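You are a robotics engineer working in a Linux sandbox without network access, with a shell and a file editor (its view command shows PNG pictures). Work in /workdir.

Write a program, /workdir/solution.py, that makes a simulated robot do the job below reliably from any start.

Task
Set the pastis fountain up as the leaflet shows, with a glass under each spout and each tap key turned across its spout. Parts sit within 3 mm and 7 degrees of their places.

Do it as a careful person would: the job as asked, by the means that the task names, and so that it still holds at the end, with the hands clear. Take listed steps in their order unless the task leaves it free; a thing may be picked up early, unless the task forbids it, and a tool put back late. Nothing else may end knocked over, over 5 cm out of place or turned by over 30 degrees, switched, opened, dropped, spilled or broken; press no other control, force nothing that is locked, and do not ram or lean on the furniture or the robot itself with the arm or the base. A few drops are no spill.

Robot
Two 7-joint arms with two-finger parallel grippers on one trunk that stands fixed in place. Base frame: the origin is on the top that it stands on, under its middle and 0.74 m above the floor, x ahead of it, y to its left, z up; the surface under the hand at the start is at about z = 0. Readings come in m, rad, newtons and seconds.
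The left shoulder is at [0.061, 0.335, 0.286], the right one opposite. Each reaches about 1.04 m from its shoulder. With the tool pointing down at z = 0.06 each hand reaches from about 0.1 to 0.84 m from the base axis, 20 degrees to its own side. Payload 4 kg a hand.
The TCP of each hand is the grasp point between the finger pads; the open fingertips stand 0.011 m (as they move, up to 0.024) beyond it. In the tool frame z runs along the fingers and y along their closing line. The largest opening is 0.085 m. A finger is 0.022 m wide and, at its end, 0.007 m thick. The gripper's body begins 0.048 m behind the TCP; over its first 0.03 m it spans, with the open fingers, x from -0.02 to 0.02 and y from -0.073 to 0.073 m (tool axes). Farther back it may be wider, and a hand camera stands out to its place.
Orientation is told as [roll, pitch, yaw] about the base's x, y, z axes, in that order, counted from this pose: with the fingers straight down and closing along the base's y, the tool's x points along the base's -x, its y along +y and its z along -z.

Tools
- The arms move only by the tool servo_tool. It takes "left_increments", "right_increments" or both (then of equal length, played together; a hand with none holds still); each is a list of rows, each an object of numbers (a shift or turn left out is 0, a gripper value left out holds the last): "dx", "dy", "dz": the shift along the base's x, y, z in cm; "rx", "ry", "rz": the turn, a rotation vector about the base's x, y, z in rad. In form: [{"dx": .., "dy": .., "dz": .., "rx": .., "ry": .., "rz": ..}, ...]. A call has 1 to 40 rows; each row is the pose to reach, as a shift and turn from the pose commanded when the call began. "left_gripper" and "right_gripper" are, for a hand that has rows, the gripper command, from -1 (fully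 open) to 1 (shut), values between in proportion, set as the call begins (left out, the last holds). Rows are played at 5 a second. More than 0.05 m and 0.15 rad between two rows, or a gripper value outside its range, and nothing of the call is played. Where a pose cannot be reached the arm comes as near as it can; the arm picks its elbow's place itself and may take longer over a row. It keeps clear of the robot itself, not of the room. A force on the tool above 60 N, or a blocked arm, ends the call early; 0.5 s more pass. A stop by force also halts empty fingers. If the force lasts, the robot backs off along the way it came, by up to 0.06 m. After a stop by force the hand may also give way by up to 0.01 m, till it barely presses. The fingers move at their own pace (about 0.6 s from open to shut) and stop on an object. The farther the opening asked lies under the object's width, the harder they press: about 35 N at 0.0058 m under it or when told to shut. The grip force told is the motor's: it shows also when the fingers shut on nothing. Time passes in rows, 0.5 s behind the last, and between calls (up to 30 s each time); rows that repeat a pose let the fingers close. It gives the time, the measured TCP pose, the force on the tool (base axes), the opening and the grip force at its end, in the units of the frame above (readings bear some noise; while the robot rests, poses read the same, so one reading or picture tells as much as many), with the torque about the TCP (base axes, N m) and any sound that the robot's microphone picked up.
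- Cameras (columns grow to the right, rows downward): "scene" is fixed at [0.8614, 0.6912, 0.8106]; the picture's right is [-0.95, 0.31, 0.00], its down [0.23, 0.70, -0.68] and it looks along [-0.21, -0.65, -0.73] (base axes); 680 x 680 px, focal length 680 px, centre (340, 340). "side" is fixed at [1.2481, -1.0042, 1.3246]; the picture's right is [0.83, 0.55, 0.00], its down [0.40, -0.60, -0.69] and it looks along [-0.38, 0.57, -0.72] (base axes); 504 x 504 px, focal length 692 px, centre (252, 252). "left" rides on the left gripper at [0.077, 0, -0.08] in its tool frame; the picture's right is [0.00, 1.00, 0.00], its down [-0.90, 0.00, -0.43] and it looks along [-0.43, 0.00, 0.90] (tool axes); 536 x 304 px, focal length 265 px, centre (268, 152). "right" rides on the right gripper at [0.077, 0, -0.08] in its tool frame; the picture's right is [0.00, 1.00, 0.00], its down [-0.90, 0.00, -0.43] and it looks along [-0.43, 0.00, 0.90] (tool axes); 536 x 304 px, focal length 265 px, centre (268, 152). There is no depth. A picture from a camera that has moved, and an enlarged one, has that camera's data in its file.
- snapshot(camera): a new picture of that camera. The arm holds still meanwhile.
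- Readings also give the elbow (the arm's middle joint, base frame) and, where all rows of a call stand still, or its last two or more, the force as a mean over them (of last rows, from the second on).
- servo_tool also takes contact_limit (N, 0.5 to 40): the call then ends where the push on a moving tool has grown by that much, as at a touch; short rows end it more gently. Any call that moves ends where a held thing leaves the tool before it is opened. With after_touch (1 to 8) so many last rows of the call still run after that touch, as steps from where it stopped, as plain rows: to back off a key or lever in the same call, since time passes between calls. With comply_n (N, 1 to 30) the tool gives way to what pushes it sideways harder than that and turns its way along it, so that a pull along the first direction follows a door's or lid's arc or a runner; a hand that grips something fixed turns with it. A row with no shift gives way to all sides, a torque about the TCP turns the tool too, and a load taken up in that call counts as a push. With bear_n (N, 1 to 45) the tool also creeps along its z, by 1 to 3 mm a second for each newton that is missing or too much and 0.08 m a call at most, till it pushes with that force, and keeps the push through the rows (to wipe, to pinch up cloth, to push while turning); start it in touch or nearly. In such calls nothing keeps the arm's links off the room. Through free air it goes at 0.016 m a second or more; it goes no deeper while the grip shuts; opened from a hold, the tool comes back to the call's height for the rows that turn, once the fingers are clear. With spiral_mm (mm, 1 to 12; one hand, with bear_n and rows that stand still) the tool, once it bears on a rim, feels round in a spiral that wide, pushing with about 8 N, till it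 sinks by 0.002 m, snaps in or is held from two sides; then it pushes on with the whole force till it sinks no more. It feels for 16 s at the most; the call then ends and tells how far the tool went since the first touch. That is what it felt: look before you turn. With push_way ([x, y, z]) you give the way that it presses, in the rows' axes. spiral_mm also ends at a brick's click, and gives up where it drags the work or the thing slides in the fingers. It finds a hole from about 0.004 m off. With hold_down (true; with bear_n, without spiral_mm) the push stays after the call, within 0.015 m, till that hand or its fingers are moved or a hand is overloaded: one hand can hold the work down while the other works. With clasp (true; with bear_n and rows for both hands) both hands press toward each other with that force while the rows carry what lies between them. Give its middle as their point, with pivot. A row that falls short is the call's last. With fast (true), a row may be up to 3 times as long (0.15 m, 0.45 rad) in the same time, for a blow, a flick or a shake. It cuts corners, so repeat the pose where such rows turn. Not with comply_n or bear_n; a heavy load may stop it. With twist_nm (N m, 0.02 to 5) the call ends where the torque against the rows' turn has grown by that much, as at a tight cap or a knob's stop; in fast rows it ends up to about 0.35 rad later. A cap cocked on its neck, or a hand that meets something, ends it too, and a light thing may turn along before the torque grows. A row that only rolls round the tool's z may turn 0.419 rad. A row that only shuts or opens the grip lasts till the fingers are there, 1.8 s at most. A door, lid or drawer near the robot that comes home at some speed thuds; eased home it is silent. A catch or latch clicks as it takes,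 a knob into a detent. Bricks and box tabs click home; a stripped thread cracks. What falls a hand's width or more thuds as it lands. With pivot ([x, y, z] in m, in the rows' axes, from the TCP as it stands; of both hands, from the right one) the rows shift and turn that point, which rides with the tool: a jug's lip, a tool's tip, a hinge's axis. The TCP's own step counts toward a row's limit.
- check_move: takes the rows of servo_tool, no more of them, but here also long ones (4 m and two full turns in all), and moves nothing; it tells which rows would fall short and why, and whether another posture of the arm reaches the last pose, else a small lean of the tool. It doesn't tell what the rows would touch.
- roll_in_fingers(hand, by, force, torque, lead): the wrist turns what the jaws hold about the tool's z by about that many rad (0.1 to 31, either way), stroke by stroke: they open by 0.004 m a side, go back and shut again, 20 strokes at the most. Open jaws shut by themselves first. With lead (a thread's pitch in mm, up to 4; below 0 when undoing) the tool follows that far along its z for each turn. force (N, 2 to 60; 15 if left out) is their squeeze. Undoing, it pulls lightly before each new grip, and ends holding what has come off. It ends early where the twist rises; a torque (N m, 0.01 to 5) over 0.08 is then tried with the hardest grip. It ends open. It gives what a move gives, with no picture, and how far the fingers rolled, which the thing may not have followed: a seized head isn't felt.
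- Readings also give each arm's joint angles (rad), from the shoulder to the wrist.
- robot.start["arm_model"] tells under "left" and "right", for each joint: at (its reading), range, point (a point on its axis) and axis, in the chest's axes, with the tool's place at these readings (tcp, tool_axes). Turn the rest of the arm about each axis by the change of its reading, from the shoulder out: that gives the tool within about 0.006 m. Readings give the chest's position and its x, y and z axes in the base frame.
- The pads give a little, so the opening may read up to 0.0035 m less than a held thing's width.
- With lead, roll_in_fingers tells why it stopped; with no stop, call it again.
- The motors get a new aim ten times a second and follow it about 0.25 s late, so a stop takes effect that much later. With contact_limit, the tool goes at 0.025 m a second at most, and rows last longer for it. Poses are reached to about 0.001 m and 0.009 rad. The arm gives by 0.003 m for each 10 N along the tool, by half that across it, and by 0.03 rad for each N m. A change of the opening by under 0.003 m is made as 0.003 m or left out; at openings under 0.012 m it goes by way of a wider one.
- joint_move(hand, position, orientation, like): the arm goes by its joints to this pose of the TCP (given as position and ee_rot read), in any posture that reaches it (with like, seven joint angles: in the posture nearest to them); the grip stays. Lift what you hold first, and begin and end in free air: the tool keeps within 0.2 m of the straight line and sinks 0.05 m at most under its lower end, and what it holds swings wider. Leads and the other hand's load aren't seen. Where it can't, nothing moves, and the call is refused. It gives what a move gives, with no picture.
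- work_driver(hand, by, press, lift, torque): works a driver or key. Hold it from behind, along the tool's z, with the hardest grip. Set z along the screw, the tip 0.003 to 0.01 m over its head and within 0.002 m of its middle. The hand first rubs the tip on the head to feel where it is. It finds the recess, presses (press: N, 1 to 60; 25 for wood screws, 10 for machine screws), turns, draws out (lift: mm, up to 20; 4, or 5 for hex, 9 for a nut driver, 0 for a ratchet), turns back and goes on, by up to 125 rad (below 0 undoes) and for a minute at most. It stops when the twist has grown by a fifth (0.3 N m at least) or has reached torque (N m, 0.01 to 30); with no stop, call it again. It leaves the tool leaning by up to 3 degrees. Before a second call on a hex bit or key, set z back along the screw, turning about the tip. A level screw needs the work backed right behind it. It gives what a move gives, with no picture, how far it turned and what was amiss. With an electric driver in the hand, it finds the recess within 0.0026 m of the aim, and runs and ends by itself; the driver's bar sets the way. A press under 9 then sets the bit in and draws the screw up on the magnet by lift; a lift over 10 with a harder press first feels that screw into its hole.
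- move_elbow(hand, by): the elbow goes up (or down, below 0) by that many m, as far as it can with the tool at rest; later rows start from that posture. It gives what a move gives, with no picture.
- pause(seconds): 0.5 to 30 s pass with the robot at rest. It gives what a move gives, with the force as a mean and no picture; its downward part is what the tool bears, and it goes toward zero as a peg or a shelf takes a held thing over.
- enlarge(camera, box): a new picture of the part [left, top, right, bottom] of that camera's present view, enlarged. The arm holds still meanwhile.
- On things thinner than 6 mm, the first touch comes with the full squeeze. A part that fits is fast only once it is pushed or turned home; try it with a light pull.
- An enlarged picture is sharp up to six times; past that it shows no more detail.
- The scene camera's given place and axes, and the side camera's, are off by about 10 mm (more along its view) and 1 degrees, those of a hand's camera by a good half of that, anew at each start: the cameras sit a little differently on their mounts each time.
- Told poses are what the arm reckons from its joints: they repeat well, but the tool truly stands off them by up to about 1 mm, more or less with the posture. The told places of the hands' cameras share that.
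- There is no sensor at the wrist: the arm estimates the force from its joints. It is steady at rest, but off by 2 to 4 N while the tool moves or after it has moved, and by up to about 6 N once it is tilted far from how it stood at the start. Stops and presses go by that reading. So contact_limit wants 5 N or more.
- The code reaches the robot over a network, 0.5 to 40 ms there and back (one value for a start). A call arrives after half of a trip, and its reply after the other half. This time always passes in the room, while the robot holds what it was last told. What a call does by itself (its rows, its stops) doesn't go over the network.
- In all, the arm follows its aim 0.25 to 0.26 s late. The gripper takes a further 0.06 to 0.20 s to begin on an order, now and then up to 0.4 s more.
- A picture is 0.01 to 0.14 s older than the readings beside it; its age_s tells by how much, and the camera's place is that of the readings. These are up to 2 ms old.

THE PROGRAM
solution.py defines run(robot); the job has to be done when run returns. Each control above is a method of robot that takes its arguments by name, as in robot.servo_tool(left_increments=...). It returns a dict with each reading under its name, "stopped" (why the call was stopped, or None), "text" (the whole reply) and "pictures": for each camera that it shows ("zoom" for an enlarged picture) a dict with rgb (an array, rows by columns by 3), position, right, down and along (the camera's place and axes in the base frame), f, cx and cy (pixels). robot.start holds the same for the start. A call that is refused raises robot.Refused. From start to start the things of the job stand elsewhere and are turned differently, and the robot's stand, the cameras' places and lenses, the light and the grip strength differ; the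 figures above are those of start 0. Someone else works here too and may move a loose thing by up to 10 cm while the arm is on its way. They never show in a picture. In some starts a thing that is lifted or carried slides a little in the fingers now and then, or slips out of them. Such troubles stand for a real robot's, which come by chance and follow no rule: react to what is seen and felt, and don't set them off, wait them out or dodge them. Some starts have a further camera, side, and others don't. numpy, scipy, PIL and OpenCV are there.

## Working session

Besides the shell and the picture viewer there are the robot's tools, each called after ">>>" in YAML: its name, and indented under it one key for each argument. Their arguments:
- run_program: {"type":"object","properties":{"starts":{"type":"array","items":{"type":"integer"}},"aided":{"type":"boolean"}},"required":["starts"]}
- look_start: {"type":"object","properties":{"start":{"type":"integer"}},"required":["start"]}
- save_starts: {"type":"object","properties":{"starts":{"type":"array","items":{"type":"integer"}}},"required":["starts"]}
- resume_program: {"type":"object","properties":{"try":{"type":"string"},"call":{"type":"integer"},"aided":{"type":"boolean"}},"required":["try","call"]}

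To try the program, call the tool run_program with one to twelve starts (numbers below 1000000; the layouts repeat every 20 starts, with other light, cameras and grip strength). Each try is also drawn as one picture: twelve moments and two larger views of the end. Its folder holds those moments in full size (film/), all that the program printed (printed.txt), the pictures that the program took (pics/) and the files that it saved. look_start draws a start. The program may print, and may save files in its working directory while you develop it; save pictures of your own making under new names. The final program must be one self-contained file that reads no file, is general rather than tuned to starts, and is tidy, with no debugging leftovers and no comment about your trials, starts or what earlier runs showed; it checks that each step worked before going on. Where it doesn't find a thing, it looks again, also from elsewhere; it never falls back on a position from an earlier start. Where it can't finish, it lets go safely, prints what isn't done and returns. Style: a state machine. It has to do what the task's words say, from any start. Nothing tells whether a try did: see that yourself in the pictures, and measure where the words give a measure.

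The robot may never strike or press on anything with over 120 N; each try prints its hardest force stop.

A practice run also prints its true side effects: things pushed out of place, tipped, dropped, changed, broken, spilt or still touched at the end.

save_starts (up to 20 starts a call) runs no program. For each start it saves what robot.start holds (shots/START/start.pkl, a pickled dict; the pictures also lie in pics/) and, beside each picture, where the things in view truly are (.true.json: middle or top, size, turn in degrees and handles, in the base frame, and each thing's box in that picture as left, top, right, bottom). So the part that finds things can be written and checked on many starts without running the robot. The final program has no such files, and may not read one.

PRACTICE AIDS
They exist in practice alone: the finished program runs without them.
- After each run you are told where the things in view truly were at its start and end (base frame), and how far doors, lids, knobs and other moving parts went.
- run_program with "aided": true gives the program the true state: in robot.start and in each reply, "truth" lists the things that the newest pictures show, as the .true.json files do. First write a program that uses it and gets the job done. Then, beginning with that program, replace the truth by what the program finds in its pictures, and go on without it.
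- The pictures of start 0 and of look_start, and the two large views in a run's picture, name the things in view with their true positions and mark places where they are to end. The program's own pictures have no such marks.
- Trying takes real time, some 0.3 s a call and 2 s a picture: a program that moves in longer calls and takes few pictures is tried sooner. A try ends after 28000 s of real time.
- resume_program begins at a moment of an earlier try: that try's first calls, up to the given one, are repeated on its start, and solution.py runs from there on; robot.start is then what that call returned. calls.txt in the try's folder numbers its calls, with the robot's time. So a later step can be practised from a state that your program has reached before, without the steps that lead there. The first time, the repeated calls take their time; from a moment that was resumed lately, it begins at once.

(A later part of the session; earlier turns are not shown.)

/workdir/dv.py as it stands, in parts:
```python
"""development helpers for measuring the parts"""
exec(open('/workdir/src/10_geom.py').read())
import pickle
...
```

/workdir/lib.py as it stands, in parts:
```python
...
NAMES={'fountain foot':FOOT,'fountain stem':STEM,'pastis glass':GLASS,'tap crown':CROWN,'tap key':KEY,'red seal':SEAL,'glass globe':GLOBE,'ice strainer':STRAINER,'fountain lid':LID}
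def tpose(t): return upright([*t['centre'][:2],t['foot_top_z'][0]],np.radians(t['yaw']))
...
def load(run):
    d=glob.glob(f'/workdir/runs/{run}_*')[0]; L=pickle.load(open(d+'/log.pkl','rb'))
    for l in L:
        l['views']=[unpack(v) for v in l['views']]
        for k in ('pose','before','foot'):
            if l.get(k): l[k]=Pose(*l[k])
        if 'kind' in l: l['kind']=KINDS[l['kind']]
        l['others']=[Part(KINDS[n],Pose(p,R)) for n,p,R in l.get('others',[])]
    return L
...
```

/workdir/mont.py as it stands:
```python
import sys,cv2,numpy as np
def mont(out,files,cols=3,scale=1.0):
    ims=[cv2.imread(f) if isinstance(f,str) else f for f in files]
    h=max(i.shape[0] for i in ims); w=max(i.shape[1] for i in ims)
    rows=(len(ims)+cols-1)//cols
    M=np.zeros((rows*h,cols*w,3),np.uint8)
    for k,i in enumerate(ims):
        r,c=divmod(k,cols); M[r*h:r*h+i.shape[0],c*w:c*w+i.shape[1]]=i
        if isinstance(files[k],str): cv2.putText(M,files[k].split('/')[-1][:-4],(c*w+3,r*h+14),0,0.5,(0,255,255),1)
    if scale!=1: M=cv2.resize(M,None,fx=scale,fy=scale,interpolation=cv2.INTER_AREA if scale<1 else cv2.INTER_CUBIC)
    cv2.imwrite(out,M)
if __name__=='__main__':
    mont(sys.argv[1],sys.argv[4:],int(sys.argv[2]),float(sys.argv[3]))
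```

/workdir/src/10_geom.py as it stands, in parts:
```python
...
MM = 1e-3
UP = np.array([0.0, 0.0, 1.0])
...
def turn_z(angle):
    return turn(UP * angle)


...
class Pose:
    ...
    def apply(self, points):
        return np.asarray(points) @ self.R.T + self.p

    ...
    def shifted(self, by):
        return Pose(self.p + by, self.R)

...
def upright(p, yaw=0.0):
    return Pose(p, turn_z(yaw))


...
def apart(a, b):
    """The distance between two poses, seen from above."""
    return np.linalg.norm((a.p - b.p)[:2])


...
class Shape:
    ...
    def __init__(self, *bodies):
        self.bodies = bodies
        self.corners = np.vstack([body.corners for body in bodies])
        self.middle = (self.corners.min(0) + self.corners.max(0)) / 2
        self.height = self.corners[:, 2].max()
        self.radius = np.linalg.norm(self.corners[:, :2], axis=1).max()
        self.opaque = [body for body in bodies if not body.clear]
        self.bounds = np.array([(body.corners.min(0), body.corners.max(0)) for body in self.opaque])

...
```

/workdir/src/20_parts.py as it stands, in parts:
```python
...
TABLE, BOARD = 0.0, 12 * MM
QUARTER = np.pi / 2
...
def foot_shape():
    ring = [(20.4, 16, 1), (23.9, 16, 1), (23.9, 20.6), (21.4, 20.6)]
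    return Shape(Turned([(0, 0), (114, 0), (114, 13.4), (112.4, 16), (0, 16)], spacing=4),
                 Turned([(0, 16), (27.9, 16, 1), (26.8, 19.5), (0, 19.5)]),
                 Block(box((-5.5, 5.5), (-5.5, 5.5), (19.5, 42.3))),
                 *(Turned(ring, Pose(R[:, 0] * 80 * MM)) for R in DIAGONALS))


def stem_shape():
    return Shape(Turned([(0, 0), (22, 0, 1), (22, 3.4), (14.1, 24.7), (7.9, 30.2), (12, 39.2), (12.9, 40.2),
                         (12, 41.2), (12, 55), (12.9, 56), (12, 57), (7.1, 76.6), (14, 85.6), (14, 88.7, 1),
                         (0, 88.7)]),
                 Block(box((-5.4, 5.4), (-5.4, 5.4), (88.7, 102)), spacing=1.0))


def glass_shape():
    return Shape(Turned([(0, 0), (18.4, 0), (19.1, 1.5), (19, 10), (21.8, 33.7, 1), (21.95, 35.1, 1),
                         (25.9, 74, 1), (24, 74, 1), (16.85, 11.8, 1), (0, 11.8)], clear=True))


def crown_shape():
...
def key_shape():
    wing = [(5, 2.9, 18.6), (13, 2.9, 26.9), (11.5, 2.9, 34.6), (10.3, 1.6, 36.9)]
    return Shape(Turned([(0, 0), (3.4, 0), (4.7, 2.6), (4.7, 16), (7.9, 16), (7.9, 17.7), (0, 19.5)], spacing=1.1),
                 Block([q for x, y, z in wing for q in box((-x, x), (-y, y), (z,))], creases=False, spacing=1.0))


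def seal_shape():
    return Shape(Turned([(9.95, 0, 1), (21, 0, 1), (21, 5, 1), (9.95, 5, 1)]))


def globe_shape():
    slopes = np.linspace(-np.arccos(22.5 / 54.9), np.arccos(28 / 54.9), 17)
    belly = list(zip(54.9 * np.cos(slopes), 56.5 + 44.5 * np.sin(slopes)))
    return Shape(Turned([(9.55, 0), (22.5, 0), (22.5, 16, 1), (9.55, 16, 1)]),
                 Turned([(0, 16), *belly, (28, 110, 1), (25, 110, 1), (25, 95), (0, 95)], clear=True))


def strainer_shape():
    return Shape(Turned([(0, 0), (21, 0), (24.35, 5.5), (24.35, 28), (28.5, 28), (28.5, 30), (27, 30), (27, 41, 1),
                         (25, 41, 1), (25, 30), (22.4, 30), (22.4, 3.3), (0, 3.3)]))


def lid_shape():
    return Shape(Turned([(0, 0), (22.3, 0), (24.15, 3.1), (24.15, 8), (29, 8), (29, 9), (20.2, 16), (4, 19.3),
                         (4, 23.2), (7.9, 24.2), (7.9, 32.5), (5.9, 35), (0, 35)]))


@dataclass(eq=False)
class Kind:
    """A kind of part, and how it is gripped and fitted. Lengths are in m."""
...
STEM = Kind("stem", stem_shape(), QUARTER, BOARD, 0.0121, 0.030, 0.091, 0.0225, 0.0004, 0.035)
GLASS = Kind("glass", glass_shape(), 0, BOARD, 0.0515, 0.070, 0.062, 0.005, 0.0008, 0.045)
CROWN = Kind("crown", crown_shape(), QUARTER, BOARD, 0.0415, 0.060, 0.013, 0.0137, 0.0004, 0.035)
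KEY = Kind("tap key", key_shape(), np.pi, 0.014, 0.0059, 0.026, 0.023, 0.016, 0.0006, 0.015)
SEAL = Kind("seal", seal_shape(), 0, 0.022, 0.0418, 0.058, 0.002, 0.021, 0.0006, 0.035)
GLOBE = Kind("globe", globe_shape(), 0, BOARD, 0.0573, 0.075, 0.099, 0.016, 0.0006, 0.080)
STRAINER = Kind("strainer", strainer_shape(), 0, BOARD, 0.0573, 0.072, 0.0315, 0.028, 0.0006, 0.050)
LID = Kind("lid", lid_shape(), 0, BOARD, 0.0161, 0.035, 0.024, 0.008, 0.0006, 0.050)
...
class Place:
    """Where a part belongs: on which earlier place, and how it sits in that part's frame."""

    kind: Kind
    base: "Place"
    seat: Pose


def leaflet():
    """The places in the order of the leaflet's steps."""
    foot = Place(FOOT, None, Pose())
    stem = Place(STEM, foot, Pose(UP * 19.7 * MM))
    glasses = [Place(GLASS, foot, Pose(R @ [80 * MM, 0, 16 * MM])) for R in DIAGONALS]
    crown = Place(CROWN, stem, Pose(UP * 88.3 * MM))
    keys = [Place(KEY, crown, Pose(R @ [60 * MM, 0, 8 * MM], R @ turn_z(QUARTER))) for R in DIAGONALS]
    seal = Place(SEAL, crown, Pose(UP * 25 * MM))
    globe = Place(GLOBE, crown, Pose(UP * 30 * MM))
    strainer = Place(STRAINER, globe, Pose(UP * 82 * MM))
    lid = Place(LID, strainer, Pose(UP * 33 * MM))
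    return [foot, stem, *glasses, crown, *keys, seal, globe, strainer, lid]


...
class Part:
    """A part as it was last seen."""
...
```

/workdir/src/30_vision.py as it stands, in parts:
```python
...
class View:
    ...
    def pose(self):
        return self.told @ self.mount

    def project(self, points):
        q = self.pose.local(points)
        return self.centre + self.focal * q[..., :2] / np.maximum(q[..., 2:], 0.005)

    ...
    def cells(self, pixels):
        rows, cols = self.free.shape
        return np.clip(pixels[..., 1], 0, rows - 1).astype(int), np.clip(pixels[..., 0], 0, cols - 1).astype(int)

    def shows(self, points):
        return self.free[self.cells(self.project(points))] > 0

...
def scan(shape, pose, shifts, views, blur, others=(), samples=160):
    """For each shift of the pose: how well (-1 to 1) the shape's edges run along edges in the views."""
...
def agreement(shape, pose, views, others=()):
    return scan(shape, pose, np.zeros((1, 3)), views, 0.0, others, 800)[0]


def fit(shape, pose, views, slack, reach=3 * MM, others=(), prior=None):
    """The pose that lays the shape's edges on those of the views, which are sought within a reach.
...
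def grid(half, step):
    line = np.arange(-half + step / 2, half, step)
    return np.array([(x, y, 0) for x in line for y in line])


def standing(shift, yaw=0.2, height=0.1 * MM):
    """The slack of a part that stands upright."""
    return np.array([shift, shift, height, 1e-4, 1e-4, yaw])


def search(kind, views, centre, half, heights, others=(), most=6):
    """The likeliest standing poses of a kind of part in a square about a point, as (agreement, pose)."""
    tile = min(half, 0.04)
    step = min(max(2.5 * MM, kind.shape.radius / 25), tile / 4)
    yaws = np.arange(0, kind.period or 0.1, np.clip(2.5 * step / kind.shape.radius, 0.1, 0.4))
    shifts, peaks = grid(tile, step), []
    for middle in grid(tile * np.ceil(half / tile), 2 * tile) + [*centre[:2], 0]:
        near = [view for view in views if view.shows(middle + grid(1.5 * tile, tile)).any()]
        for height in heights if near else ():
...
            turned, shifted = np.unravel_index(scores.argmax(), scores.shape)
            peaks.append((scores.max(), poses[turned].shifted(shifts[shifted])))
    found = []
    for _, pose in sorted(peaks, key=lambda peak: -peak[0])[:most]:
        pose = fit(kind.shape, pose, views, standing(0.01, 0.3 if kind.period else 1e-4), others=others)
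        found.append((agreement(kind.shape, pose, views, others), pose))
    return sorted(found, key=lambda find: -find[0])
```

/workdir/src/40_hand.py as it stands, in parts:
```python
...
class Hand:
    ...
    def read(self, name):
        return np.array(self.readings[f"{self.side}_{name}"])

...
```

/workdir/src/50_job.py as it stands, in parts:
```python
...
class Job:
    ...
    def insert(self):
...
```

```bash
cd /workdir; grep -h -E "verify|insert|load|\|" runs/008_start2/printed.txt runs/008_start3/printed.txt | cut -c1-200 | sed 's/truth.*\] \([0-9.]* [0-9]* err\)/\1/' | head -100
```

```text
[41 t77.6] load stem 0.81 [0.5748 0.0503 0.0572] -89.7 moved [ 0.06 -0.18  0.03] [-0.3 -0.1 -0. ] 90.0 0 err [-0.2  0.3  0.2]
[43 t84.7] insert False gap 0.4049 [0.9 2.3 0.7] [-0.0404  0.4811  0.4049]
[46 t86.9] verify stem 0.8 [0.5747 0.0503 0.02  ] -0.4 moved [ 0.16 -0.01  0.31] [-0.3 -0.1 -0.4] 90.0 0 err [-0.3  0.3  0. ]
[57 t102.5] load glass 0.63 [ 0.6306 -0.0064  0.0353] -67.5 moved [-0.35 -0.57 -0.21] [-0.3 -0.1  0. ] 89.0 0 err [-0.4  0.6  0.3]
[59 t106.6] insert False gap 0.1993 [-0.7  1.1  3.6] [-0.2313 -0.184   0.1993]
[62 t108.8] verify glass 0.73 [ 0.6309 -0.0056  0.0158] 0.0 moved [-0.05  0.34 -0.21] [-0.2 -0.1  0. ] 90.0 0 err [-1.1  0.4 -0.2]
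[74 t128.7] load glass 0.59 [0.5179 0.1052 0.0359] 67.6 moved [ 0.1  -0.59  0.13] [-0.2 -0.3  0. ] 87.0 0 err [-1.1 -0.8 -0.1]
[76 t132.8] insert False gap 0.3716 [ 0.2 -0.5  0.8] [ 0.5242 -0.5385  0.3716]
[79 t134.8] verify glass 0.71 [0.5185 0.1048 0.0154] -0.0 moved [ 0.75 -0.34 -0.54] [-0.  -0.1 -0. ] 87.0 0 err [-0.5 -1.2 -0.6]
[91 t155.2] load glass 0.65 [ 0.517  -0.0067  0.0358] -67.5 moved [-0.31 -0.06 -0.12] [-0.  -0.1 -0. ] 89.0 0 err [-0.   0.3 -0.2]
[93 t159.3] insert False gap -0.0787 [ 0.5 -0.6  0.5] [ 0.3925 -0.3101 -0.0787]
[96 t161.5] verify glass 0.72 [ 0.5183 -0.007   0.016 ] 0.0 moved [ 0.39 -0.47  0.01] [-0.4 -0.3 -0. ] 89.0 0 err [-0.7  0.  -0. ]
[109 t182.8] load glass 0.59 [0.6302 0.105  0.0359] 67.5 moved [-0.22 -0.01 -0.08] [-0.  -0.1 -0. ] 86.0 0 err [-0.8 -1.  -0.1]
[111 t186.9] insert False gap -0.0237 [-1.   0.7  0.8] [-0.0063 -0.2623 -0.0237]
[114 t189.1] verify glass 0.75 [0.6311 0.1045 0.0161] -0.0 moved [ 0.08 -0.48  0.13] [ 0.1 -0.1 -0. ] 86.0 0 err [-0.9 -1.5  0.1]
[126 t209.3] load crown 0.7 [0.5742 0.0506 0.136 ] -89.7 moved [-0.04  0.23 -0.73] [ 0.2  0.  -0. ] 90.0 0 err [-0.8  0.6 -1. ]
[129 t215.9] insert False gap -0.7455 [ 0.9  0.5 -1.2] [ 0.138  -0.4274 -0.7455]
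[132 t218.3] verify crown 0.74 [0.5747 0.05   0.1077] 0.3 moved [-0.02 -0.5  -0.32] [-0.1 -0.1  0.3] 90.0 0 err [-0.3  0.  -0.3]
[144 t237.9] load tap key 0.38 [0.6172 0.0896 0.1465] 135.2 moved [-0.02 -0.9   0.22] [-0.3 -0.4  0. ] 135.0 1 err [-0.8 -1.4  0.5]
[146 t243.6] insert False gap 1.0617 [-1.   0.5  1.3] [0.2449 0.5572 1.0617]
[149 t245.6] verify tap key 0.84 [0.6176 0.0903 0.1175] 135.2 moved [ 0.43 -0.27  1.53] [ 0.   0.2 -0. ] 135.0 0 err [-0.4 -1.7  1.5]
[161 t266.1] load tap key 0.34 [0.5322 0.008  0.1467] -44.8 moved [-0.4   1.13  0.37] [0.2 0.1 0. ] 135.0 0 err [-0.8  1.  -0.3]
[163 t271.7] insert False gap 0.8767 [0.7 0.  1.6] [0.163  0.2323 0.8767]
[166 t273.9] verify tap key 0.86 [0.5328 0.0073 0.1156] -44.8 moved [-0.02 -0.28 -0.34] [-0.3  0.4 -0.1] 135.0 0 err [-0.2 -0.7 -0.4]
[177 t291.4] load tap key 0.37 [0.6175 0.0088 0.1469] -135.3 moved [0.45 0.81 0.26] [ 0.1 -0.1 -0. ] 45.0 0 err [-0.5  0.8 -0.1]
[179 t297.1] insert False gap 1.5955 [-0.4  1.3  3.3] [-0.1579  0.2388  1.5955]
[182 t299.1] verify tap key 0.88 [0.6181 0.0088 0.1176] 44.8 moved [0.86 1.07 1.67] [-0.5  0.  -0.1] 45.0 0 err [0.1 0.8 1.6]
[195 t320.8] load tap key 0.38 [0.5321 0.0903 0.147 ] 45.4 moved [-0.05 -1.2   0.35] [-0.3  0.4 -0. ] 46.0 1 err [-0.9 -1.7  1. ]
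[200 t329.1] insert False gap 0.6088 [-2.4  0.4  0.4] [-0.2172 -0.0047  0.6088]
[203 t331.4] verify tap key 0.88 [0.5328 0.0907 0.1155] -134.9 moved [ 0.6  -0.05 -0.35] [-0.7 -0.5 -0.2] 46.0 0 err [-0.2 -0.3 -0.5]
[216 t350.8] load seal 0.85 [0.5747 0.0508 0.1689] -67.7 moved [-0.12  0.42 -0.09] [ 0.3 -0.4  0. ] 89.0 1 err [-0.3  0.8 -0.1]
[218 t357.7] insert False gap -0.3154 [0.8 0.9 1.7] [-0.1308 -0.1849 -0.3154]
[221 t359.5] verify seal 0.87 [0.5746 0.05   0.1322] 0.5 moved [-0.27 -0.11 -0.73] [ 0.1 -0.   0. ] 89.0 0 err [-0.4 -0.  -0.8]
[233 t379.3] load globe 0.58 [0.5741 0.048  0.169 ] 67.5 moved [-0.31 -0.06 -0.17] [-0.  0.  0.] 87.0 0 err [-0.9 -1.   0. ]
[235 t385.1] insert False gap -0.0777 [-1.7  0.4 -1.5] [-0.4803 -0.3822 -0.0777]
[238 t387.1] verify globe 0.67 [0.5745 0.0486 0.1377] 0.5 moved [-0.57  0.22 -0.16] [-0.1  0.   0. ] 87.0 0 err [-0.5 -0.4 -0.3]
[249 t403.7] load strainer 0.86 [0.5753 0.049  0.2625] 67.6 moved [ 0.22  0.62 -0.79] [ 0.1  0.  -0. ] 87.0 0 err [-0.7 -1.  -0.5]
[251 t411.8] insert False gap -0.3182 [-1.7  0.6  0.6] [-0.3347  0.1312 -0.3182]
[254 t414.2] verify strainer 0.87 [0.5744 0.0482 0.2192] 0.5 moved [-0.28 -0.04 -0.68] [0.  0.1 0. ] 87.0 0 err [-0.6 -0.8 -0.8]
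[266 t433.1] load lid 0.77 [0.5742 0.0474 0.2765] 67.7 moved [-0.23 -0.77  0.66] [ 0.4 -0.3  0. ] 87.0 0 err [-0.8 -1.6  0.5]
[268 t437.7] insert False gap 0.5856 [-0.1  0.8  4.7] [-0.0193  0.0732  0.5856]
[271 t439.9] verify lid 0.81 [0.5744 0.0482 0.2536] 0.5 moved [-0.12  0.37  0.84] [ 0.3 -0.  -0. ] 87.0 0 err [-0.6 -0.8  0.6]
[41 t78.7] load stem 0.85 [0.5764 0.0435 0.057 ] -94.3 moved [0.04 0.26 0.13] [-0.2 -0.  -0. ] 86.0 0 err [-0.6  0.5  0. ]
[43 t85.8] insert False gap 0.5189 [ 0.4  0.4 -0.5] [0.0483 0.7936 0.5189]
[46 t87.8] verify stem 0.79 [0.5767 0.044  0.0199] 85.2 moved [-0.04  0.43  0.23] [-0.2 -0.  -0.6] 86.0 0 err [-0.3  1.  -0.1]
[57 t103.4] load glass 0.57 [ 0.6289 -0.0171  0.0361] -67.5 moved [ 0.24 -0.06  0.14] [-0.3  0.   0. ] 90.0 0 err [-0.1  0.9  0.1]
[59 t107.5] insert False gap 0.2676 [1.2 0.  1.5] [0.3099 0.0042 0.2676]
[62 t109.7] verify glass 0.7 [ 0.6296 -0.0175  0.0161] 85.9 moved [ 0.66 -0.68  0.07] [-0.5 -0.3 -0. ] 90.0 0 err [0.6 0.5 0.1]
[74 t130.7] load glass 0.66 [0.5242 0.1031 0.0359] 67.4 moved [ 0.28 -0.14  0.42] [-0.3 -0.5  0. ] 90.0 1 err [0.2 0.1 0.9]
[76 t134.8] insert False gap 0.1633 [-0.1 -1.6 -0.6] [0.591  0.4863 0.1633]
[79 t136.8] verify glass 0.75 [0.5244 0.1045 0.0162] 86.0 moved [0.33 0.92 0.2 ] [ 0.1 -0.1 -0. ] 90.0 0 err [-0.6  0.5  0.2]
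[91 t156.7] load glass 0.67 [ 0.5164 -0.0079  0.0355] -67.5 moved [0.09 0.69 0.1 ] [ 0.  -0.2 -0. ] 90.0 0 err [0.4 1.1 0.5]
[93 t160.8] insert False gap 0.4511 [ 0.2 -0.6  0.6] [ 0.4083 -0.3176  0.4511]
[96 t163.0] verify glass 0.72 [ 0.5168 -0.0097  0.0158] 86.0 moved [ 0.65 -0.91 -0.21] [-0.3 -0.2 -0. ] 91.0 0 err [-0.2  0.3 -0.2]
[109 t185.1] load glass 0.71 [0.6367 0.0954 0.0358] 67.5 moved [ 0.15 -0.12  0.14] [-0.1 -0.3  0. ] 90.0 0 err [-0.3  0.4 -0.2]
[111 t189.2] insert False gap -0.0247 [ 0.9 -2.1  1.2] [ 0.3791 -0.158  -0.0247]
[114 t191.4] verify glass 0.73 [0.637  0.0951 0.0161] 86.0 moved [ 0.22 -0.47  0.13] [ 0.1 -0.  -0. ] 89.0 0 err [-1.   0.1  0.1]
[126 t212.5] load crown 0.73 [0.5774 0.0438 0.1367] -94.4 moved [ 0.42 -0.03 -0.3 ] [ 0.2  0.  -0.2] 86.0 0 err [ 0.4  0.8 -0.3]
[128 t218.0] insert False gap -0.0522 [ 0.3  0.5 -0.9] [ 0.3753 -0.0847 -0.0522]
[131 t220.1] verify crown 0.74 [0.5772 0.0438 0.1078] 86.1 moved [ 0.46 -0.31 -0.18] [0.  0.  0.1] 86.0 0 err [ 0.2  0.8 -0.2]
[143 t240.2] load tap key 0.35 [0.6231 0.0837 0.1474] 131.3 moved [ 0.53 -0.05  0.36] [-0.3 -0.2 -0. ] 131.0 1 err [ 0.1 -0.3  0.4]
[145 t245.9] insert False gap 0.7447 [-0.6 -1.2  0.6] [-0.3312 -0.3518  0.7447]
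[148 t248.1] verify tap key 0.86 [0.6225 0.0836 0.1167] 131.3 moved [0.11 0.24 0.76] [ 0.2 -0.3  0.1] 131.0 0 err [-0.5  0.6  0.7]
[160 t268.5] load tap key 0.36 [ 0.6176 -0.001   0.147 ] -138.8 moved [0.9  0.34 0.07] [ 0.1 -0.1 -0. ] 41.0 0 err [-0.4  1.  -0. ]
[162 t274.2] insert False gap 0.8392 [ 0.4 -0.3  0.6] [-0.0122  0.2786  0.8392]
[165 t276.4] verify tap key 0.8 [ 0.6174 -0.0001  0.1179] 41.2 moved [0.73 1.11 1.93] [0.1 0.3 0.1] 41.0 0 err [0.4 0.9 1.9]
[176 t293.3] load tap key 0.34 [0.5317 0.005  0.1472] -48.5 moved [-0.31  0.82  0.54] [ 0.3  0.3 -0. ] 132.0 0 err [-0.3  1.   0.2]
[178 t299.0] insert False gap 1.6256 [-0.3  0.3  0. ] [0.1039 0.1043 1.6256]
[181 t301.0] verify tap key 0.83 [0.5328 0.0036 0.1154] -48.5 moved [ 0.36 -0.43 -0.62] [-0.5  0.5 -0.2] 132.0 0 err [-0.2 -0.4 -0.6]
[194 t322.2] load tap key 0.38 [0.5361 0.0886 0.1473] 41.3 moved [-1.3  -0.37  0.31] [-0.3  0.3  0. ] 41.0 1 err [-0.9  0.6  0.3]
[196 t327.9] insert False gap 1.5203 [-0.3 -2.7  1.4] [ 0.1116 -0.0475  1.5203]
[199 t330.1] verify tap key 0.88 [0.5369 0.0893 0.1155] -138.8 moved [-0.08  0.39 -0.51] [-0.7 -0.1 -0.4] 41.0 0 err [-0.1  1.3 -0.5]
[212 t349.9] load seal 0.79 [0.5767 0.044  0.1686] -67.6 moved [0.32 0.08 0.12] [ 0.3 -0.6  0. ] 90.0 1 err [-0.3  0.   0.6]
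[214 t356.8] insert False gap 0.207 [0.6 0.4 1.5] [-0.0083 -0.1664  0.207 ]
[217 t358.6] verify seal 0.88 [0.5768 0.044  0.1327] 87.1 moved [-0.16 -0.3  -0.25] [ 0.2  0.1 -0. ] 90.0 0 err [-0.2  0.  -0.3]
[229 t378.0] load globe 0.65 [0.5767 0.0439 0.1684] 67.4 moved [-0.43  0.59 -0.21] [-0.1 -0.1 -0. ] 89.0 0 err [-0.3 -0.1  0.4]
[231 t384.1] insert False gap 0.0836 [-0.4 -2.  -2.2] [ 0.1719 -0.1234  0.0836]
[234 t386.2] verify globe 0.65 [0.5769 0.0437 0.1377] 87.2 moved [-0.1  -0.03 -0.26] [-0.1 -0.   0. ] 89.0 0 err [-1.1  0.7 -0.3]
[245 t403.3] load strainer 0.87 [0.5763 0.0437 0.2627] 67.4 moved [-0.52  0.89 -0.11] [ 0.2  0.3 -0. ] 90.0 0 err [-0.7  0.7 -0.3]
[247 t411.4] insert False gap -0.2072 [ 0.1 -1.9  0. ] [-0.0501  0.2431 -0.2072]
[250 t413.6] verify strainer 0.85 [0.5764 0.0434 0.2195] 87.2 moved [-0.57 -0.08 -0.36] [-0. -0.  0.] 90.0 0 err [-0.6  0.4 -0.5]
[262 t433.6] load lid 0.85 [0.5759 0.044  0.2767] 67.6 moved [-0.9   0.55  0.7 ] [-0.3  0.6 -0. ] 90.0 1 err [-1.1  1.   1.7]
[264 t438.1] insert False gap 1.0624 [ 0.  -1.9  2.2] [ 0.1686 -0.1008  1.0624]
[267 t440.3] verify lid 0.85 [0.5767 0.0428 0.2535] 87.2 moved [-0.12 -0.44  0.62] [ 0.6 -0.2  0. ] 90.0 0 err [-0.3  0.8  0.5]
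```

View /workdir/runs/008_start3/film.png

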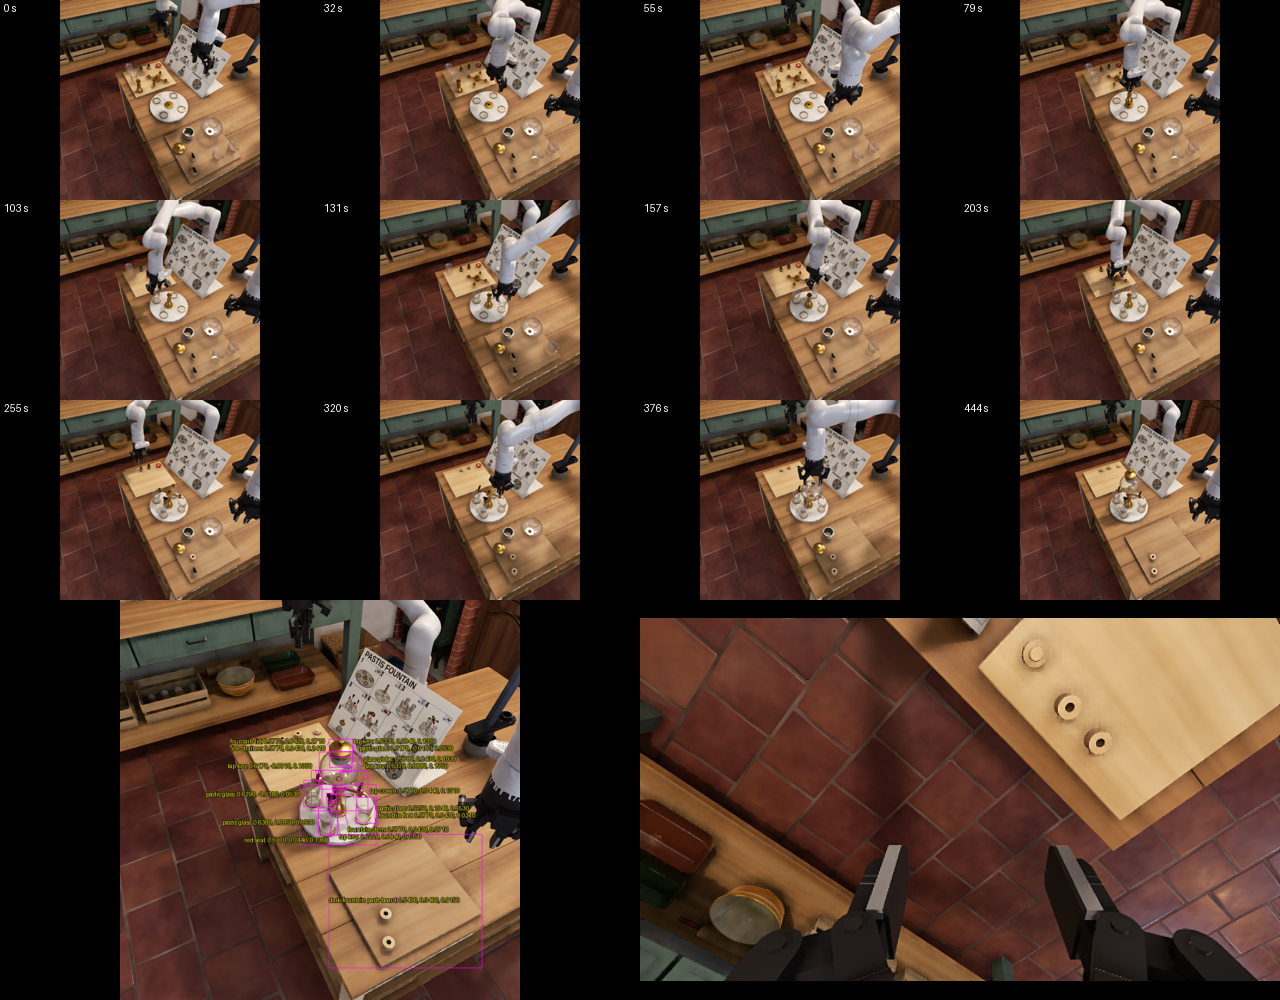

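```bash
cd /workdir && sed -i 's#/workdir/runs/{run}_\*#/workdir/runs/{run}*#' lib.py && cat > tmp/t6.py <<'E'
import sys; sys.path.insert(0,'/workdir')
from lib import *
ims=[]
for run in sys.argv[1:]:
  for l in load(run):
    if l['tag']!='survey': continue
    T=l['views'][0].picture['truth']+l['views'][1].picture['truth']
    ims+=[v.picture['rgb'][...,::-1] for v in l['views']]
    for k in (STEM,GLASS,CROWN,KEY,SEAL,GLOBE,STRAINER,LID):
        t=time.time(); f=search(k,l['views'],l['centre'],0.2,[k.stands],most=8)
        tp=[tpose(t) for t in T if NAMES.get(t['name']) is k]
        print(run,k.name,round(time.time()-t,1),' '.join(f"{s:.2f}{'*' if any(apart(p,q)<0.005 for q in tp) else ''}" for s,p in f if apart(p,l['foot'])>0.12))
mont('tmp/a.png',ims,4,0.9)
E
python3 tmp/t6.py 008_start0 008_start1 008_start2 008_start3
```

```text
008_start0 stem 2.8 0.22 0.22 0.21 0.21 0.21 0.13 0.12
008_start0 glass 0.7 0.55* 0.53 0.52* 0.51 0.46 0.42
008_start0 crown 6.2 0.11 0.10 0.09 0.09 0.08 0.07 0.06
008_start0 tap key 3.3 0.60* 0.52* 0.35 0.34 0.32 0.10
008_start0 seal 0.7 0.72 0.72 0.51 0.34 0.33 0.33 0.32 0.30
008_start0 globe 0.9 0.67* 0.67* 0.23 0.21 0.17 0.17 0.15
008_start0 strainer 0.5 0.77* 0.51 0.38 0.36 0.36 0.32 0.31
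008_start0 lid 0.4 0.70* 0.70* 0.46 0.39 0.32 0.31 0.29 0.29
008_start0 stem 2.8 0.64* 0.63* 0.22 0.22 0.19 0.18 0.17 0.16
008_start0 glass 0.8 0.47* 0.47* 0.46* 0.46* 0.43 0.34 0.31
008_start0 crown 6.4 0.60* 0.21 0.17 0.15 0.14 0.13 0.13 0.07
008_start0 tap key 3.1 0.61* 0.40 0.37 0.36 0.35 0.35 0.33 0.33
008_start0 seal 0.7 0.92* 0.57 0.46 0.40 0.39 0.36 0.28 0.26
008_start0 globe 0.8 0.20 0.20 0.19 0.19 0.18 0.18 0.17 0.17
008_start0 strainer 0.5 0.42 0.42 0.38 0.34 0.30 0.26
008_start0 lid 0.4 0.57 0.53 0.32 0.30 0.30 0.30 0.28 0.26
008_start1 stem 2.3 0.22 0.20 0.19 0.19 0.19 0.18 0.11
008_start1 glass 0.6 0.55 0.53* 0.50 0.48 0.48* 0.32 0.25
008_start1 crown 6.0 0.10 0.10 0.10 0.10 0.09 0.08 0.06 0.05
008_start1 tap key 2.8 0.56* 0.49* 0.43 0.34 0.33 0.29 0.21
008_start1 seal 0.6 0.70 0.68 0.50 0.42 0.34 0.32 0.27 0.26
008_start1 globe 0.8 0.64* 0.52* 0.21 0.20 0.20 0.19 0.15
008_start1 strainer 0.5 0.75* 0.59* 0.38 0.33 0.31
008_start1 lid 0.4 0.62* 0.42 0.39 0.32 0.26 0.25 0.23 0.22
008_start1 stem 2.6 0.60* 0.26 0.24 0.23 0.22 0.22 0.17 0.12
008_start1 glass 0.8 0.44 0.41* 0.39* 0.31 0.25 0.23
008_start1 crown 6.3 0.55* 0.24 0.21 0.17 0.13 0.11 0.11 0.07
008_start1 tap key 3.4 0.55* 0.42 0.35 0.29 0.28 0.25
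008_start1 seal 0.7 0.92* 0.50 0.43 0.34 0.33 0.31 0.28
008_start1 globe 0.8 0.24 0.19 0.18 0.17 0.17 0.15 0.12
008_start1 strainer 0.5 0.51 0.36 0.27 0.27 0.25
008_start1 lid 0.4 0.59 0.36 0.32 0.32 0.32 0.28 0.25 0.25
008_start2 stem 2.4 0.33 0.25 0.24 0.22 0.20 0.18 0.14
008_start2 glass 0.7 0.58 0.56* 0.50* 0.48 0.38 0.30 0.29
008_start2 crown 6.0 0.15 0.13 0.12 0.10 0.09 0.08 0.08 0.07
008_start2 tap key 2.9 0.58* 0.55* 0.40 0.36 0.35 0.33 0.26
008_start2 seal 0.7 0.78 0.59 0.40 0.40 0.32 0.32 0.30 0.30
008_start2 globe 0.8 0.67* 0.25 0.24 0.22 0.20 0.20 0.17
008_start2 strainer 0.5 0.86* 0.47 0.41 0.38 0.30 0.29
008_start2 lid 0.4 0.62* 0.61 0.32 0.30 0.29 0.27 0.27 0.26
008_start2 stem 2.7 0.63* 0.63* 0.21 0.20 0.19 0.18 0.16 0.16
008_start2 glass 0.7 0.47* 0.47* 0.43 0.39* 0.38* 0.31
008_start2 crown 6.0 0.58* 0.23 0.16 0.12 0.11 0.09 0.08 0.07
008_start2 tap key 2.9 0.62* 0.38 0.36 0.35 0.34 0.32 0.28 0.21
008_start2 seal 0.6 0.92* 0.47 0.41 0.37 0.34 0.33 0.30
008_start2 globe 0.8 0.21 0.21 0.20 0.20 0.19 0.17 0.15
008_start2 strainer 0.5 0.46 0.37 0.34 0.27 0.26
008_start2 lid 0.4 0.53 0.36 0.33 0.33 0.33 0.32 0.31 0.30
008_start3 stem 2.3 0.28 0.25 0.20 0.18 0.18 0.16 0.15
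008_start3 glass 0.6 0.58* 0.58* 0.58* 0.53 0.50 0.38
008_start3 crown 6.0 0.12 0.11 0.11 0.08 0.07 0.07 0.05
008_start3 tap key 2.6 0.56* 0.44 0.40 0.39 0.39 0.34 0.34 0.32
008_start3 seal 0.5 0.83 0.55 0.45 0.38 0.32 0.31 0.31 0.30
008_start3 globe 0.7 0.76* 0.28 0.27 0.25 0.24 0.24 0.22 0.21
008_start3 strainer 0.5 0.85* 0.56 0.45 0.31 0.31 0.28
008_start3 lid 0.4 0.73* 0.59 0.42 0.42 0.32 0.30 0.30 0.28
008_start3 stem 2.7 0.65* 0.23 0.20 0.20 0.19 0.19 0.18 0.17
008_start3 glass 0.7 0.54* 0.52* 0.51* 0.43 0.30 0.28 0.26
008_start3 crown 6.1 0.63* 0.19 0.18 0.17 0.16 0.14 0.13 0.10
008_start3 tap key 3.4 0.64* 0.48 0.43 0.40 0.39 0.33 0.32
008_start3 seal 0.7 0.92* 0.47 0.47 0.41 0.36 0.35 0.33 0.31
008_start3 globe 0.8 0.24 0.21 0.20 0.20 0.20 0.19 0.19 0.17
008_start3 strainer 0.5 0.46 0.42 0.38 0.31 0.30
008_start3 lid 0.4 0.58 0.36 0.34 0.33 0.32 0.31 0.31 0.27
```

View /workdir/tmp/a.png

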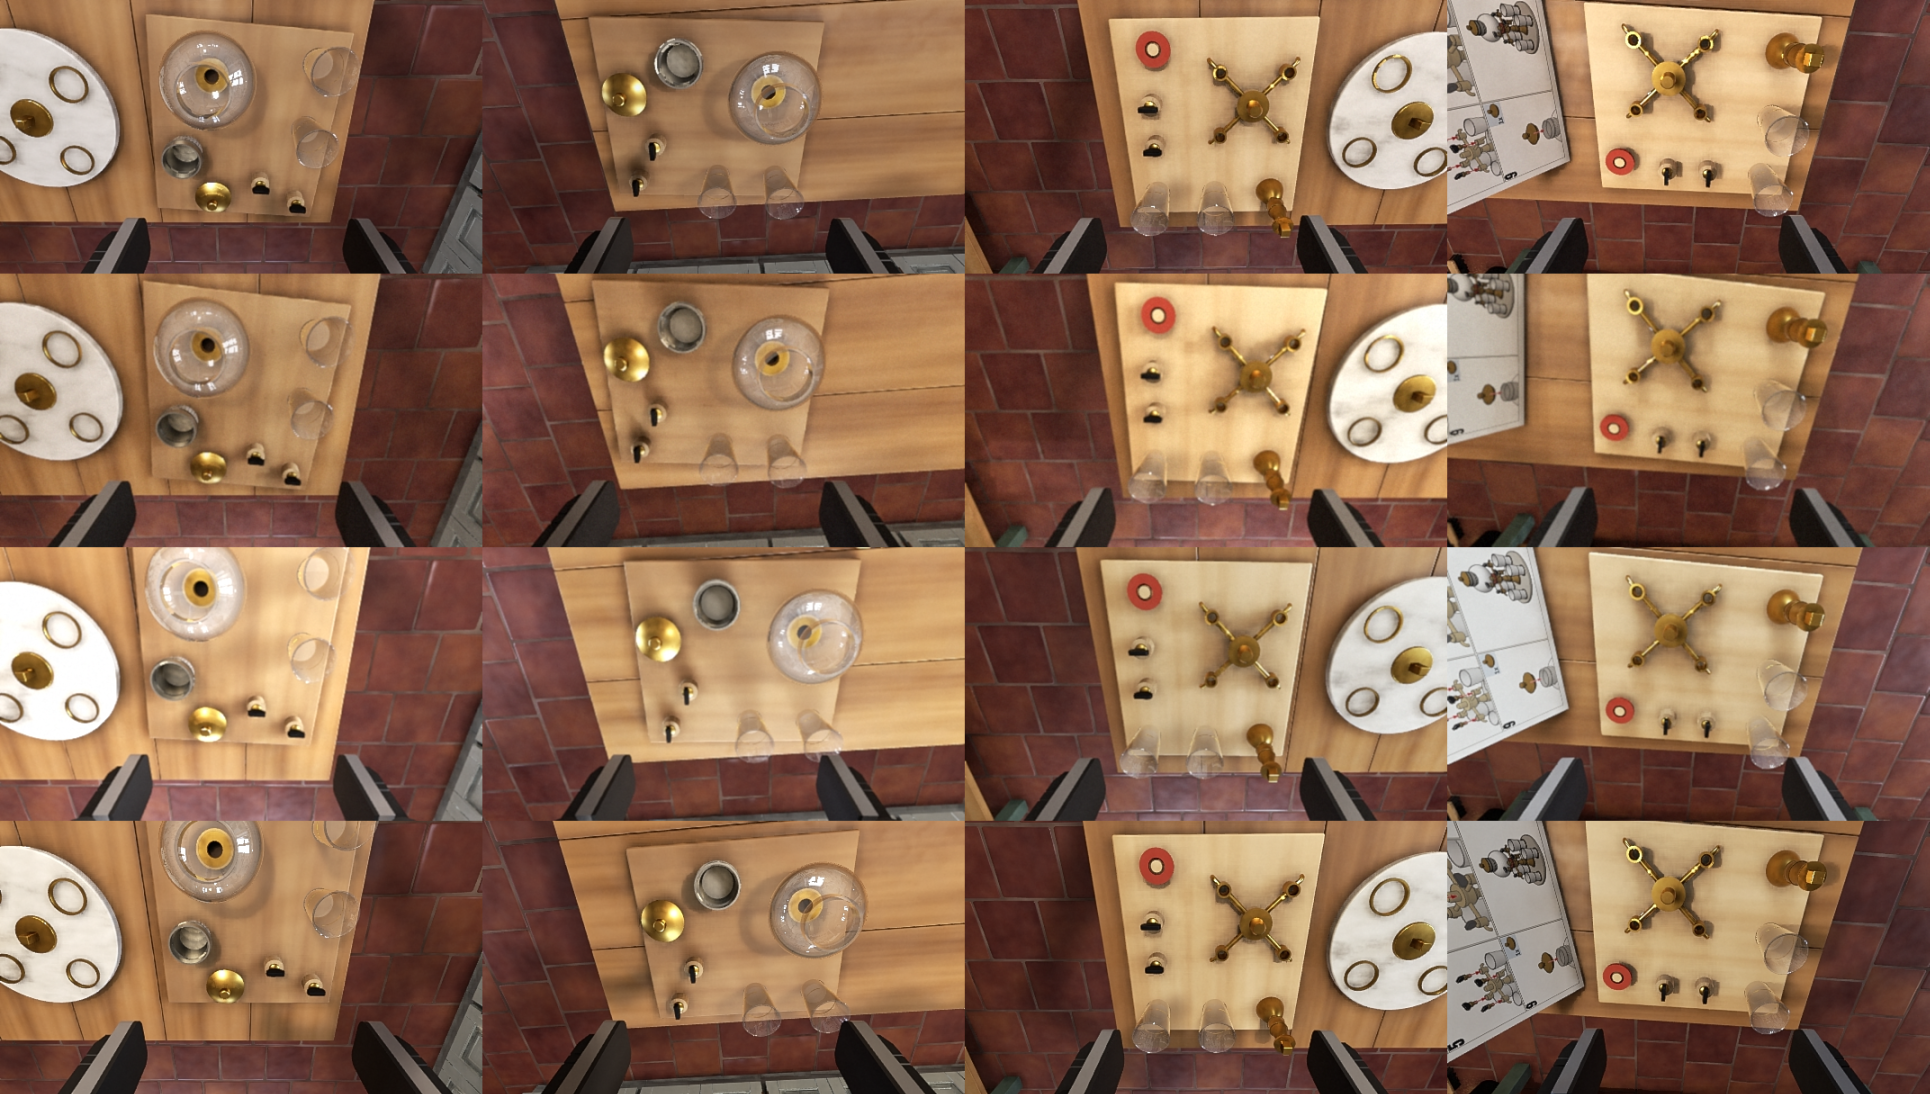

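```bash
cd /workdir && python3 - <<'E'
s=open('/workdir/src/20_parts.py').read()
i=s.index('@dataclass(eq=False)\nclass Kind'); j=s.index('@dataclass(eq=False)\nclass Place')
s=s[:i]+'''def is_brass(r, g, b):
    return b < 0.55 * g < 0.6 * r


def is_black(r, g, b):
    return max(r, g, b) < 75


def is_red(r, g, b):
    return r > 1.5 * max(g, b)


def is_steel(r, g, b):
    return b > 0.6 * r


def spots(radius, height):
    return np.array([turn_z(k * QUARTER / 2) @ [radius, 0, height] for k in range(8)]) * MM


@dataclass(eq=False)
class Kind:
    """A kind of part: how it looks, and how it is gripped and fitted. Lengths are in m."""

    name: str
    shape: Shape
    period: float = 0.0     # the turn after which it looks the same; 0 if it is round
    colour: tuple = ()      # a test of red, green and blue, and the spots where it holds
    plain: float = 0.7      # how well its edges agree with a picture of it, as a rule
    stands: float = BOARD   # the height of its underside where it is laid out
    width: float = 0.0      # across the fingers
    opening: float = 0.0    # of the fingers before and after the grip
    pinch: float = 0.0      # height of the fingertips over its underside
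    depth: float = 0.0      # how far it sinks from the mouth of its place to its seat
    play: float = 0.6 * MM  # how far it may be off its line as it enters
    stand_off: float = 0.0  # how far aside it is held so that its place shows


FOOT = Kind("foot", foot_shape(), QUARTER, plain=0.85, stands=TABLE)
STEM = Kind("stem", stem_shape(), QUARTER, (is_brass, spots(6, 60)), 0.7,
            width=0.0121, opening=0.030, pinch=0.091, depth=0.0225, play=0.45 * MM, stand_off=0.035)
GLASS = Kind("glass", glass_shape(), 0, (), 0.6,
             width=0.0515, opening=0.070, pinch=0.062, depth=0.005, play=0.8 * MM, stand_off=0.045)
CROWN = Kind("crown", crown_shape(), QUARTER, (is_brass, spots(14, 22)), 0.65,
             width=0.0415, opening=0.060, pinch=0.013, depth=0.0137, play=0.45 * MM, stand_off=0.035)
KEY = Kind("tap key", key_shape(), np.pi, (is_black, spots(0.5, 30)), 0.7, stands=0.014,
           width=0.0059, opening=0.026, pinch=0.023, depth=0.016, stand_off=0.015)
SEAL = Kind("seal", seal_shape(), 0, (is_red, spots(15.5, 4)), 0.85, stands=0.022,
            width=0.0418, opening=0.058, pinch=0.002, depth=0.021, stand_off=0.035)
GLOBE = Kind("globe", globe_shape(), 0, (), 0.65,
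             width=0.0573, opening=0.075, pinch=0.099, depth=0.016, stand_off=0.080)
STRAINER = Kind("strainer", strainer_shape(), 0, (is_steel, spots(12, 25)), 0.8,
                width=0.0573, opening=0.072, pinch=0.0315, depth=0.028, stand_off=0.050)
LID = Kind("lid", lid_shape(), 0, (is_brass, spots(21, 13)), 0.75,
           width=0.0161, opening=0.035, pinch=0.024, depth=0.008, stand_off=0.050)


'''+s[j:]
s=s.replace('''    kind: Kind
    pose: Pose
''','''    kind: Kind
    pose: Pose

    @property
    def corners(self):
        return self.pose.apply(self.kind.shape.corners)

    @property
    def middle(self):
        return self.pose.apply(self.kind.shape.middle)

    def overlaps(self, other):
        """Whether the two would fill the same room."""
        mine, theirs = self.kind.shape, other.kind.shape
        if np.linalg.norm((self.middle - other.middle)[:2]) < 0.6 * (mine.core + theirs.core):
            return self.corners[:, 2].min() < other.corners[:, 2].max() - 4 * MM
        return False
''')
open('/workdir/src/20_parts.py','w').write(s)

s=open('/workdir/src/10_geom.py').read()
s=s.replace('''        self.opaque = [''','''        self.core = np.linalg.norm(bodies[0].corners[:, :2], axis=1).max()
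        self.opaque = [''')
open('/workdir/src/10_geom.py','w').write(s)

s=open('/workdir/src/30_vision.py').read()
i=s.index('def search(')
s=s[:i]+'''def has_colour(part, views):
    """Whether the part has its colour in most of the views that show it."""
    if not part.kind.colour:
        return True
    test, points = part.kind.colour[0], part.pose.apply(part.kind.colour[1])
    votes = [test(*np.median(view.image[view.cells(view.project(points[shown]))], axis=0))
             for view in views for shown in [view.shows(points)] if shown.any()]
    return 2 * sum(votes) >= len(votes)


def likeness(part, views, others=()):
    """How well the views agree with a part: about 1 where it is, and under a half where it is not."""
    return agreement(part.kind.shape, part.pose, views, others) / part.kind.plain * has_colour(part, views)


def search(kind, views, centre, half, heights, others=(), most=6):
    """The likeliest standing parts of a kind in a square about a point, as (likeness, part), the best first."""
    tile = min(half, 0.04)
    step = min(max(2.5 * MM, kind.shape.radius / 25), tile / 4)
    yaws = np.arange(0, kind.period or 0.1, np.clip(2.5 * step / kind.shape.radius, 0.1, 0.4))
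    shifts, peaks = grid(tile, step), []
    side = round(np.sqrt(len(shifts)))
    for middle in grid(tile * np.ceil(half / tile), 2 * tile) + [*centre[:2], 0]:
        near = [view for view in views if view.shows(middle + grid(1.5 * tile, tile)).any()]
        for height in heights if near else ():
            poses = [upright(middle + UP * height, yaw) for yaw in yaws]
            scores = np.array([scan(kind.shape, pose, shifts, near, 0.6 * step) for pose in poses])
            best = scores.max(0)
            for i in np.flatnonzero(best == ndimage.maximum_filter(best.reshape(side, side), 7).ravel()):
                peaks.append((best[i], Part(kind, poses[scores[:, i].argmax()].shifted(shifts[i]))))
    parts = []
    for _, part in sorted(peaks, key=lambda peak: -peak[0])[:40 * most]:
        if (len(parts) < most and all(np.linalg.norm(part.pose.p - other.pose.p) > 6 * MM for other in parts)
                and has_colour(part, views) and not any(part.overlaps(other) for other in others)):
            parts.append(part)
    for part in parts:
        part.pose = fit(kind.shape, part.pose, views, standing(0.01, 0.3 if kind.period else 1e-4), others=others)
    return sorted(((likeness(part, views, others), part) for part in parts), key=lambda find: -find[0])
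'''
open('/workdir/src/30_vision.py','w').write(s)
E
cat > tmp/t6.py <<'E'
import sys; sys.path.insert(0,'/workdir')
from lib import *
for run in sys.argv[1:]:
  for l in load(run):
    if l['tag']!='survey': continue
    T=l['views'][0].picture['truth']+l['views'][1].picture['truth']; finds=[]; foot=Part(FOOT,l['foot']); t=time.time()
    for k in (STEM,GLASS,CROWN,KEY,SEAL,GLOBE,STRAINER,LID):
        finds+=search(k,l['views'],l['centre'],0.2,[k.stands],[foot],most=8 if k in(GLASS,KEY) else 3)
    got=[]; out=[]
    for s,p in sorted(finds,key=lambda f:-f[0]):
        ok=any(apart(p.pose,tpose(t))<0.005 for t in T if NAMES.get(t['name']) is p.kind)
        if any(p.overlaps(o) for o in got):
            if s>0.6 and not ok: out.append(f'({p.kind.name} {s:.2f})')
            continue
        got.append(p)
        if s>0.4: out.append(f"{p.kind.name} {s:.2f}{'*' if ok else ''}")
    print(run,round(time.time()-t),', '.join(out))
E
python3 tmp/t6.py 008_start0 008_start1 008_start2 008_start3
```

```text
008_start0 16 globe 1.03*, strainer 0.96*, lid 0.94*, glass 0.92*, (glass 0.88), glass 0.86*, tap key 0.86*, (glass 0.85), tap key 0.74*, (glass 0.70), glass 0.69, strainer 0.64, (strainer 0.64), tap key 0.62, tap key 0.49, glass 0.42
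008_start0 16 seal 1.08*, crown 0.92*, stem 0.91*, tap key 0.86*, tap key 0.82*, strainer 0.81, glass 0.78*, glass 0.76*, (glass 0.72), (strainer 0.70), lid 0.70, (seal 0.68), tap key 0.54, tap key 0.52, glass 0.52, strainer 0.52, tap key 0.50
008_start1 16 globe 0.99*, strainer 0.94*, (glass 0.92), glass 0.89*, lid 0.82*, tap key 0.80*, (glass 0.80), glass 0.79*, tap key 0.70*, strainer 0.66, (glass 0.61), tap key 0.61, strainer 0.56, tap key 0.51, glass 0.42, tap key 0.41
008_start1 17 seal 1.08*, stem 0.86*, crown 0.85*, tap key 0.78*, (glass 0.73), tap key 0.70*, glass 0.70, glass 0.68*, glass 0.66*, (strainer 0.65), strainer 0.58, glass 0.51
008_start2 17 strainer 1.08*, globe 1.03*, (glass 0.97), glass 0.94*, glass 0.84*, tap key 0.83*, lid 0.83*, (glass 0.80), tap key 0.79*, glass 0.63, glass 0.61
008_start2 17 seal 1.08*, stem 0.90*, crown 0.89*, tap key 0.88*, tap key 0.82*, glass 0.79*, (glass 0.72), glass 0.69, (strainer 0.67), glass 0.64*, strainer 0.58, glass 0.52, seal 0.48, strainer 0.46, tap key 0.45, tap key 0.43
008_start3 15 globe 1.17*, strainer 1.07*, lid 0.97*, glass 0.97*, glass 0.97*, (glass 0.89), tap key 0.88*, (glass 0.83), tap key 0.80*, glass 0.70, strainer 0.64, (glass 0.63), glass 0.46
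008_start3 15 seal 1.08*, crown 0.97*, stem 0.93*, tap key 0.92*, glass 0.91*, glass 0.87*, tap key 0.84*, (glass 0.72), strainer 0.69, tap key 0.58, strainer 0.50, glass 0.50, strainer 0.48, tap key 0.46, tap key 0.44, seal 0.43, tap key 0.42
```

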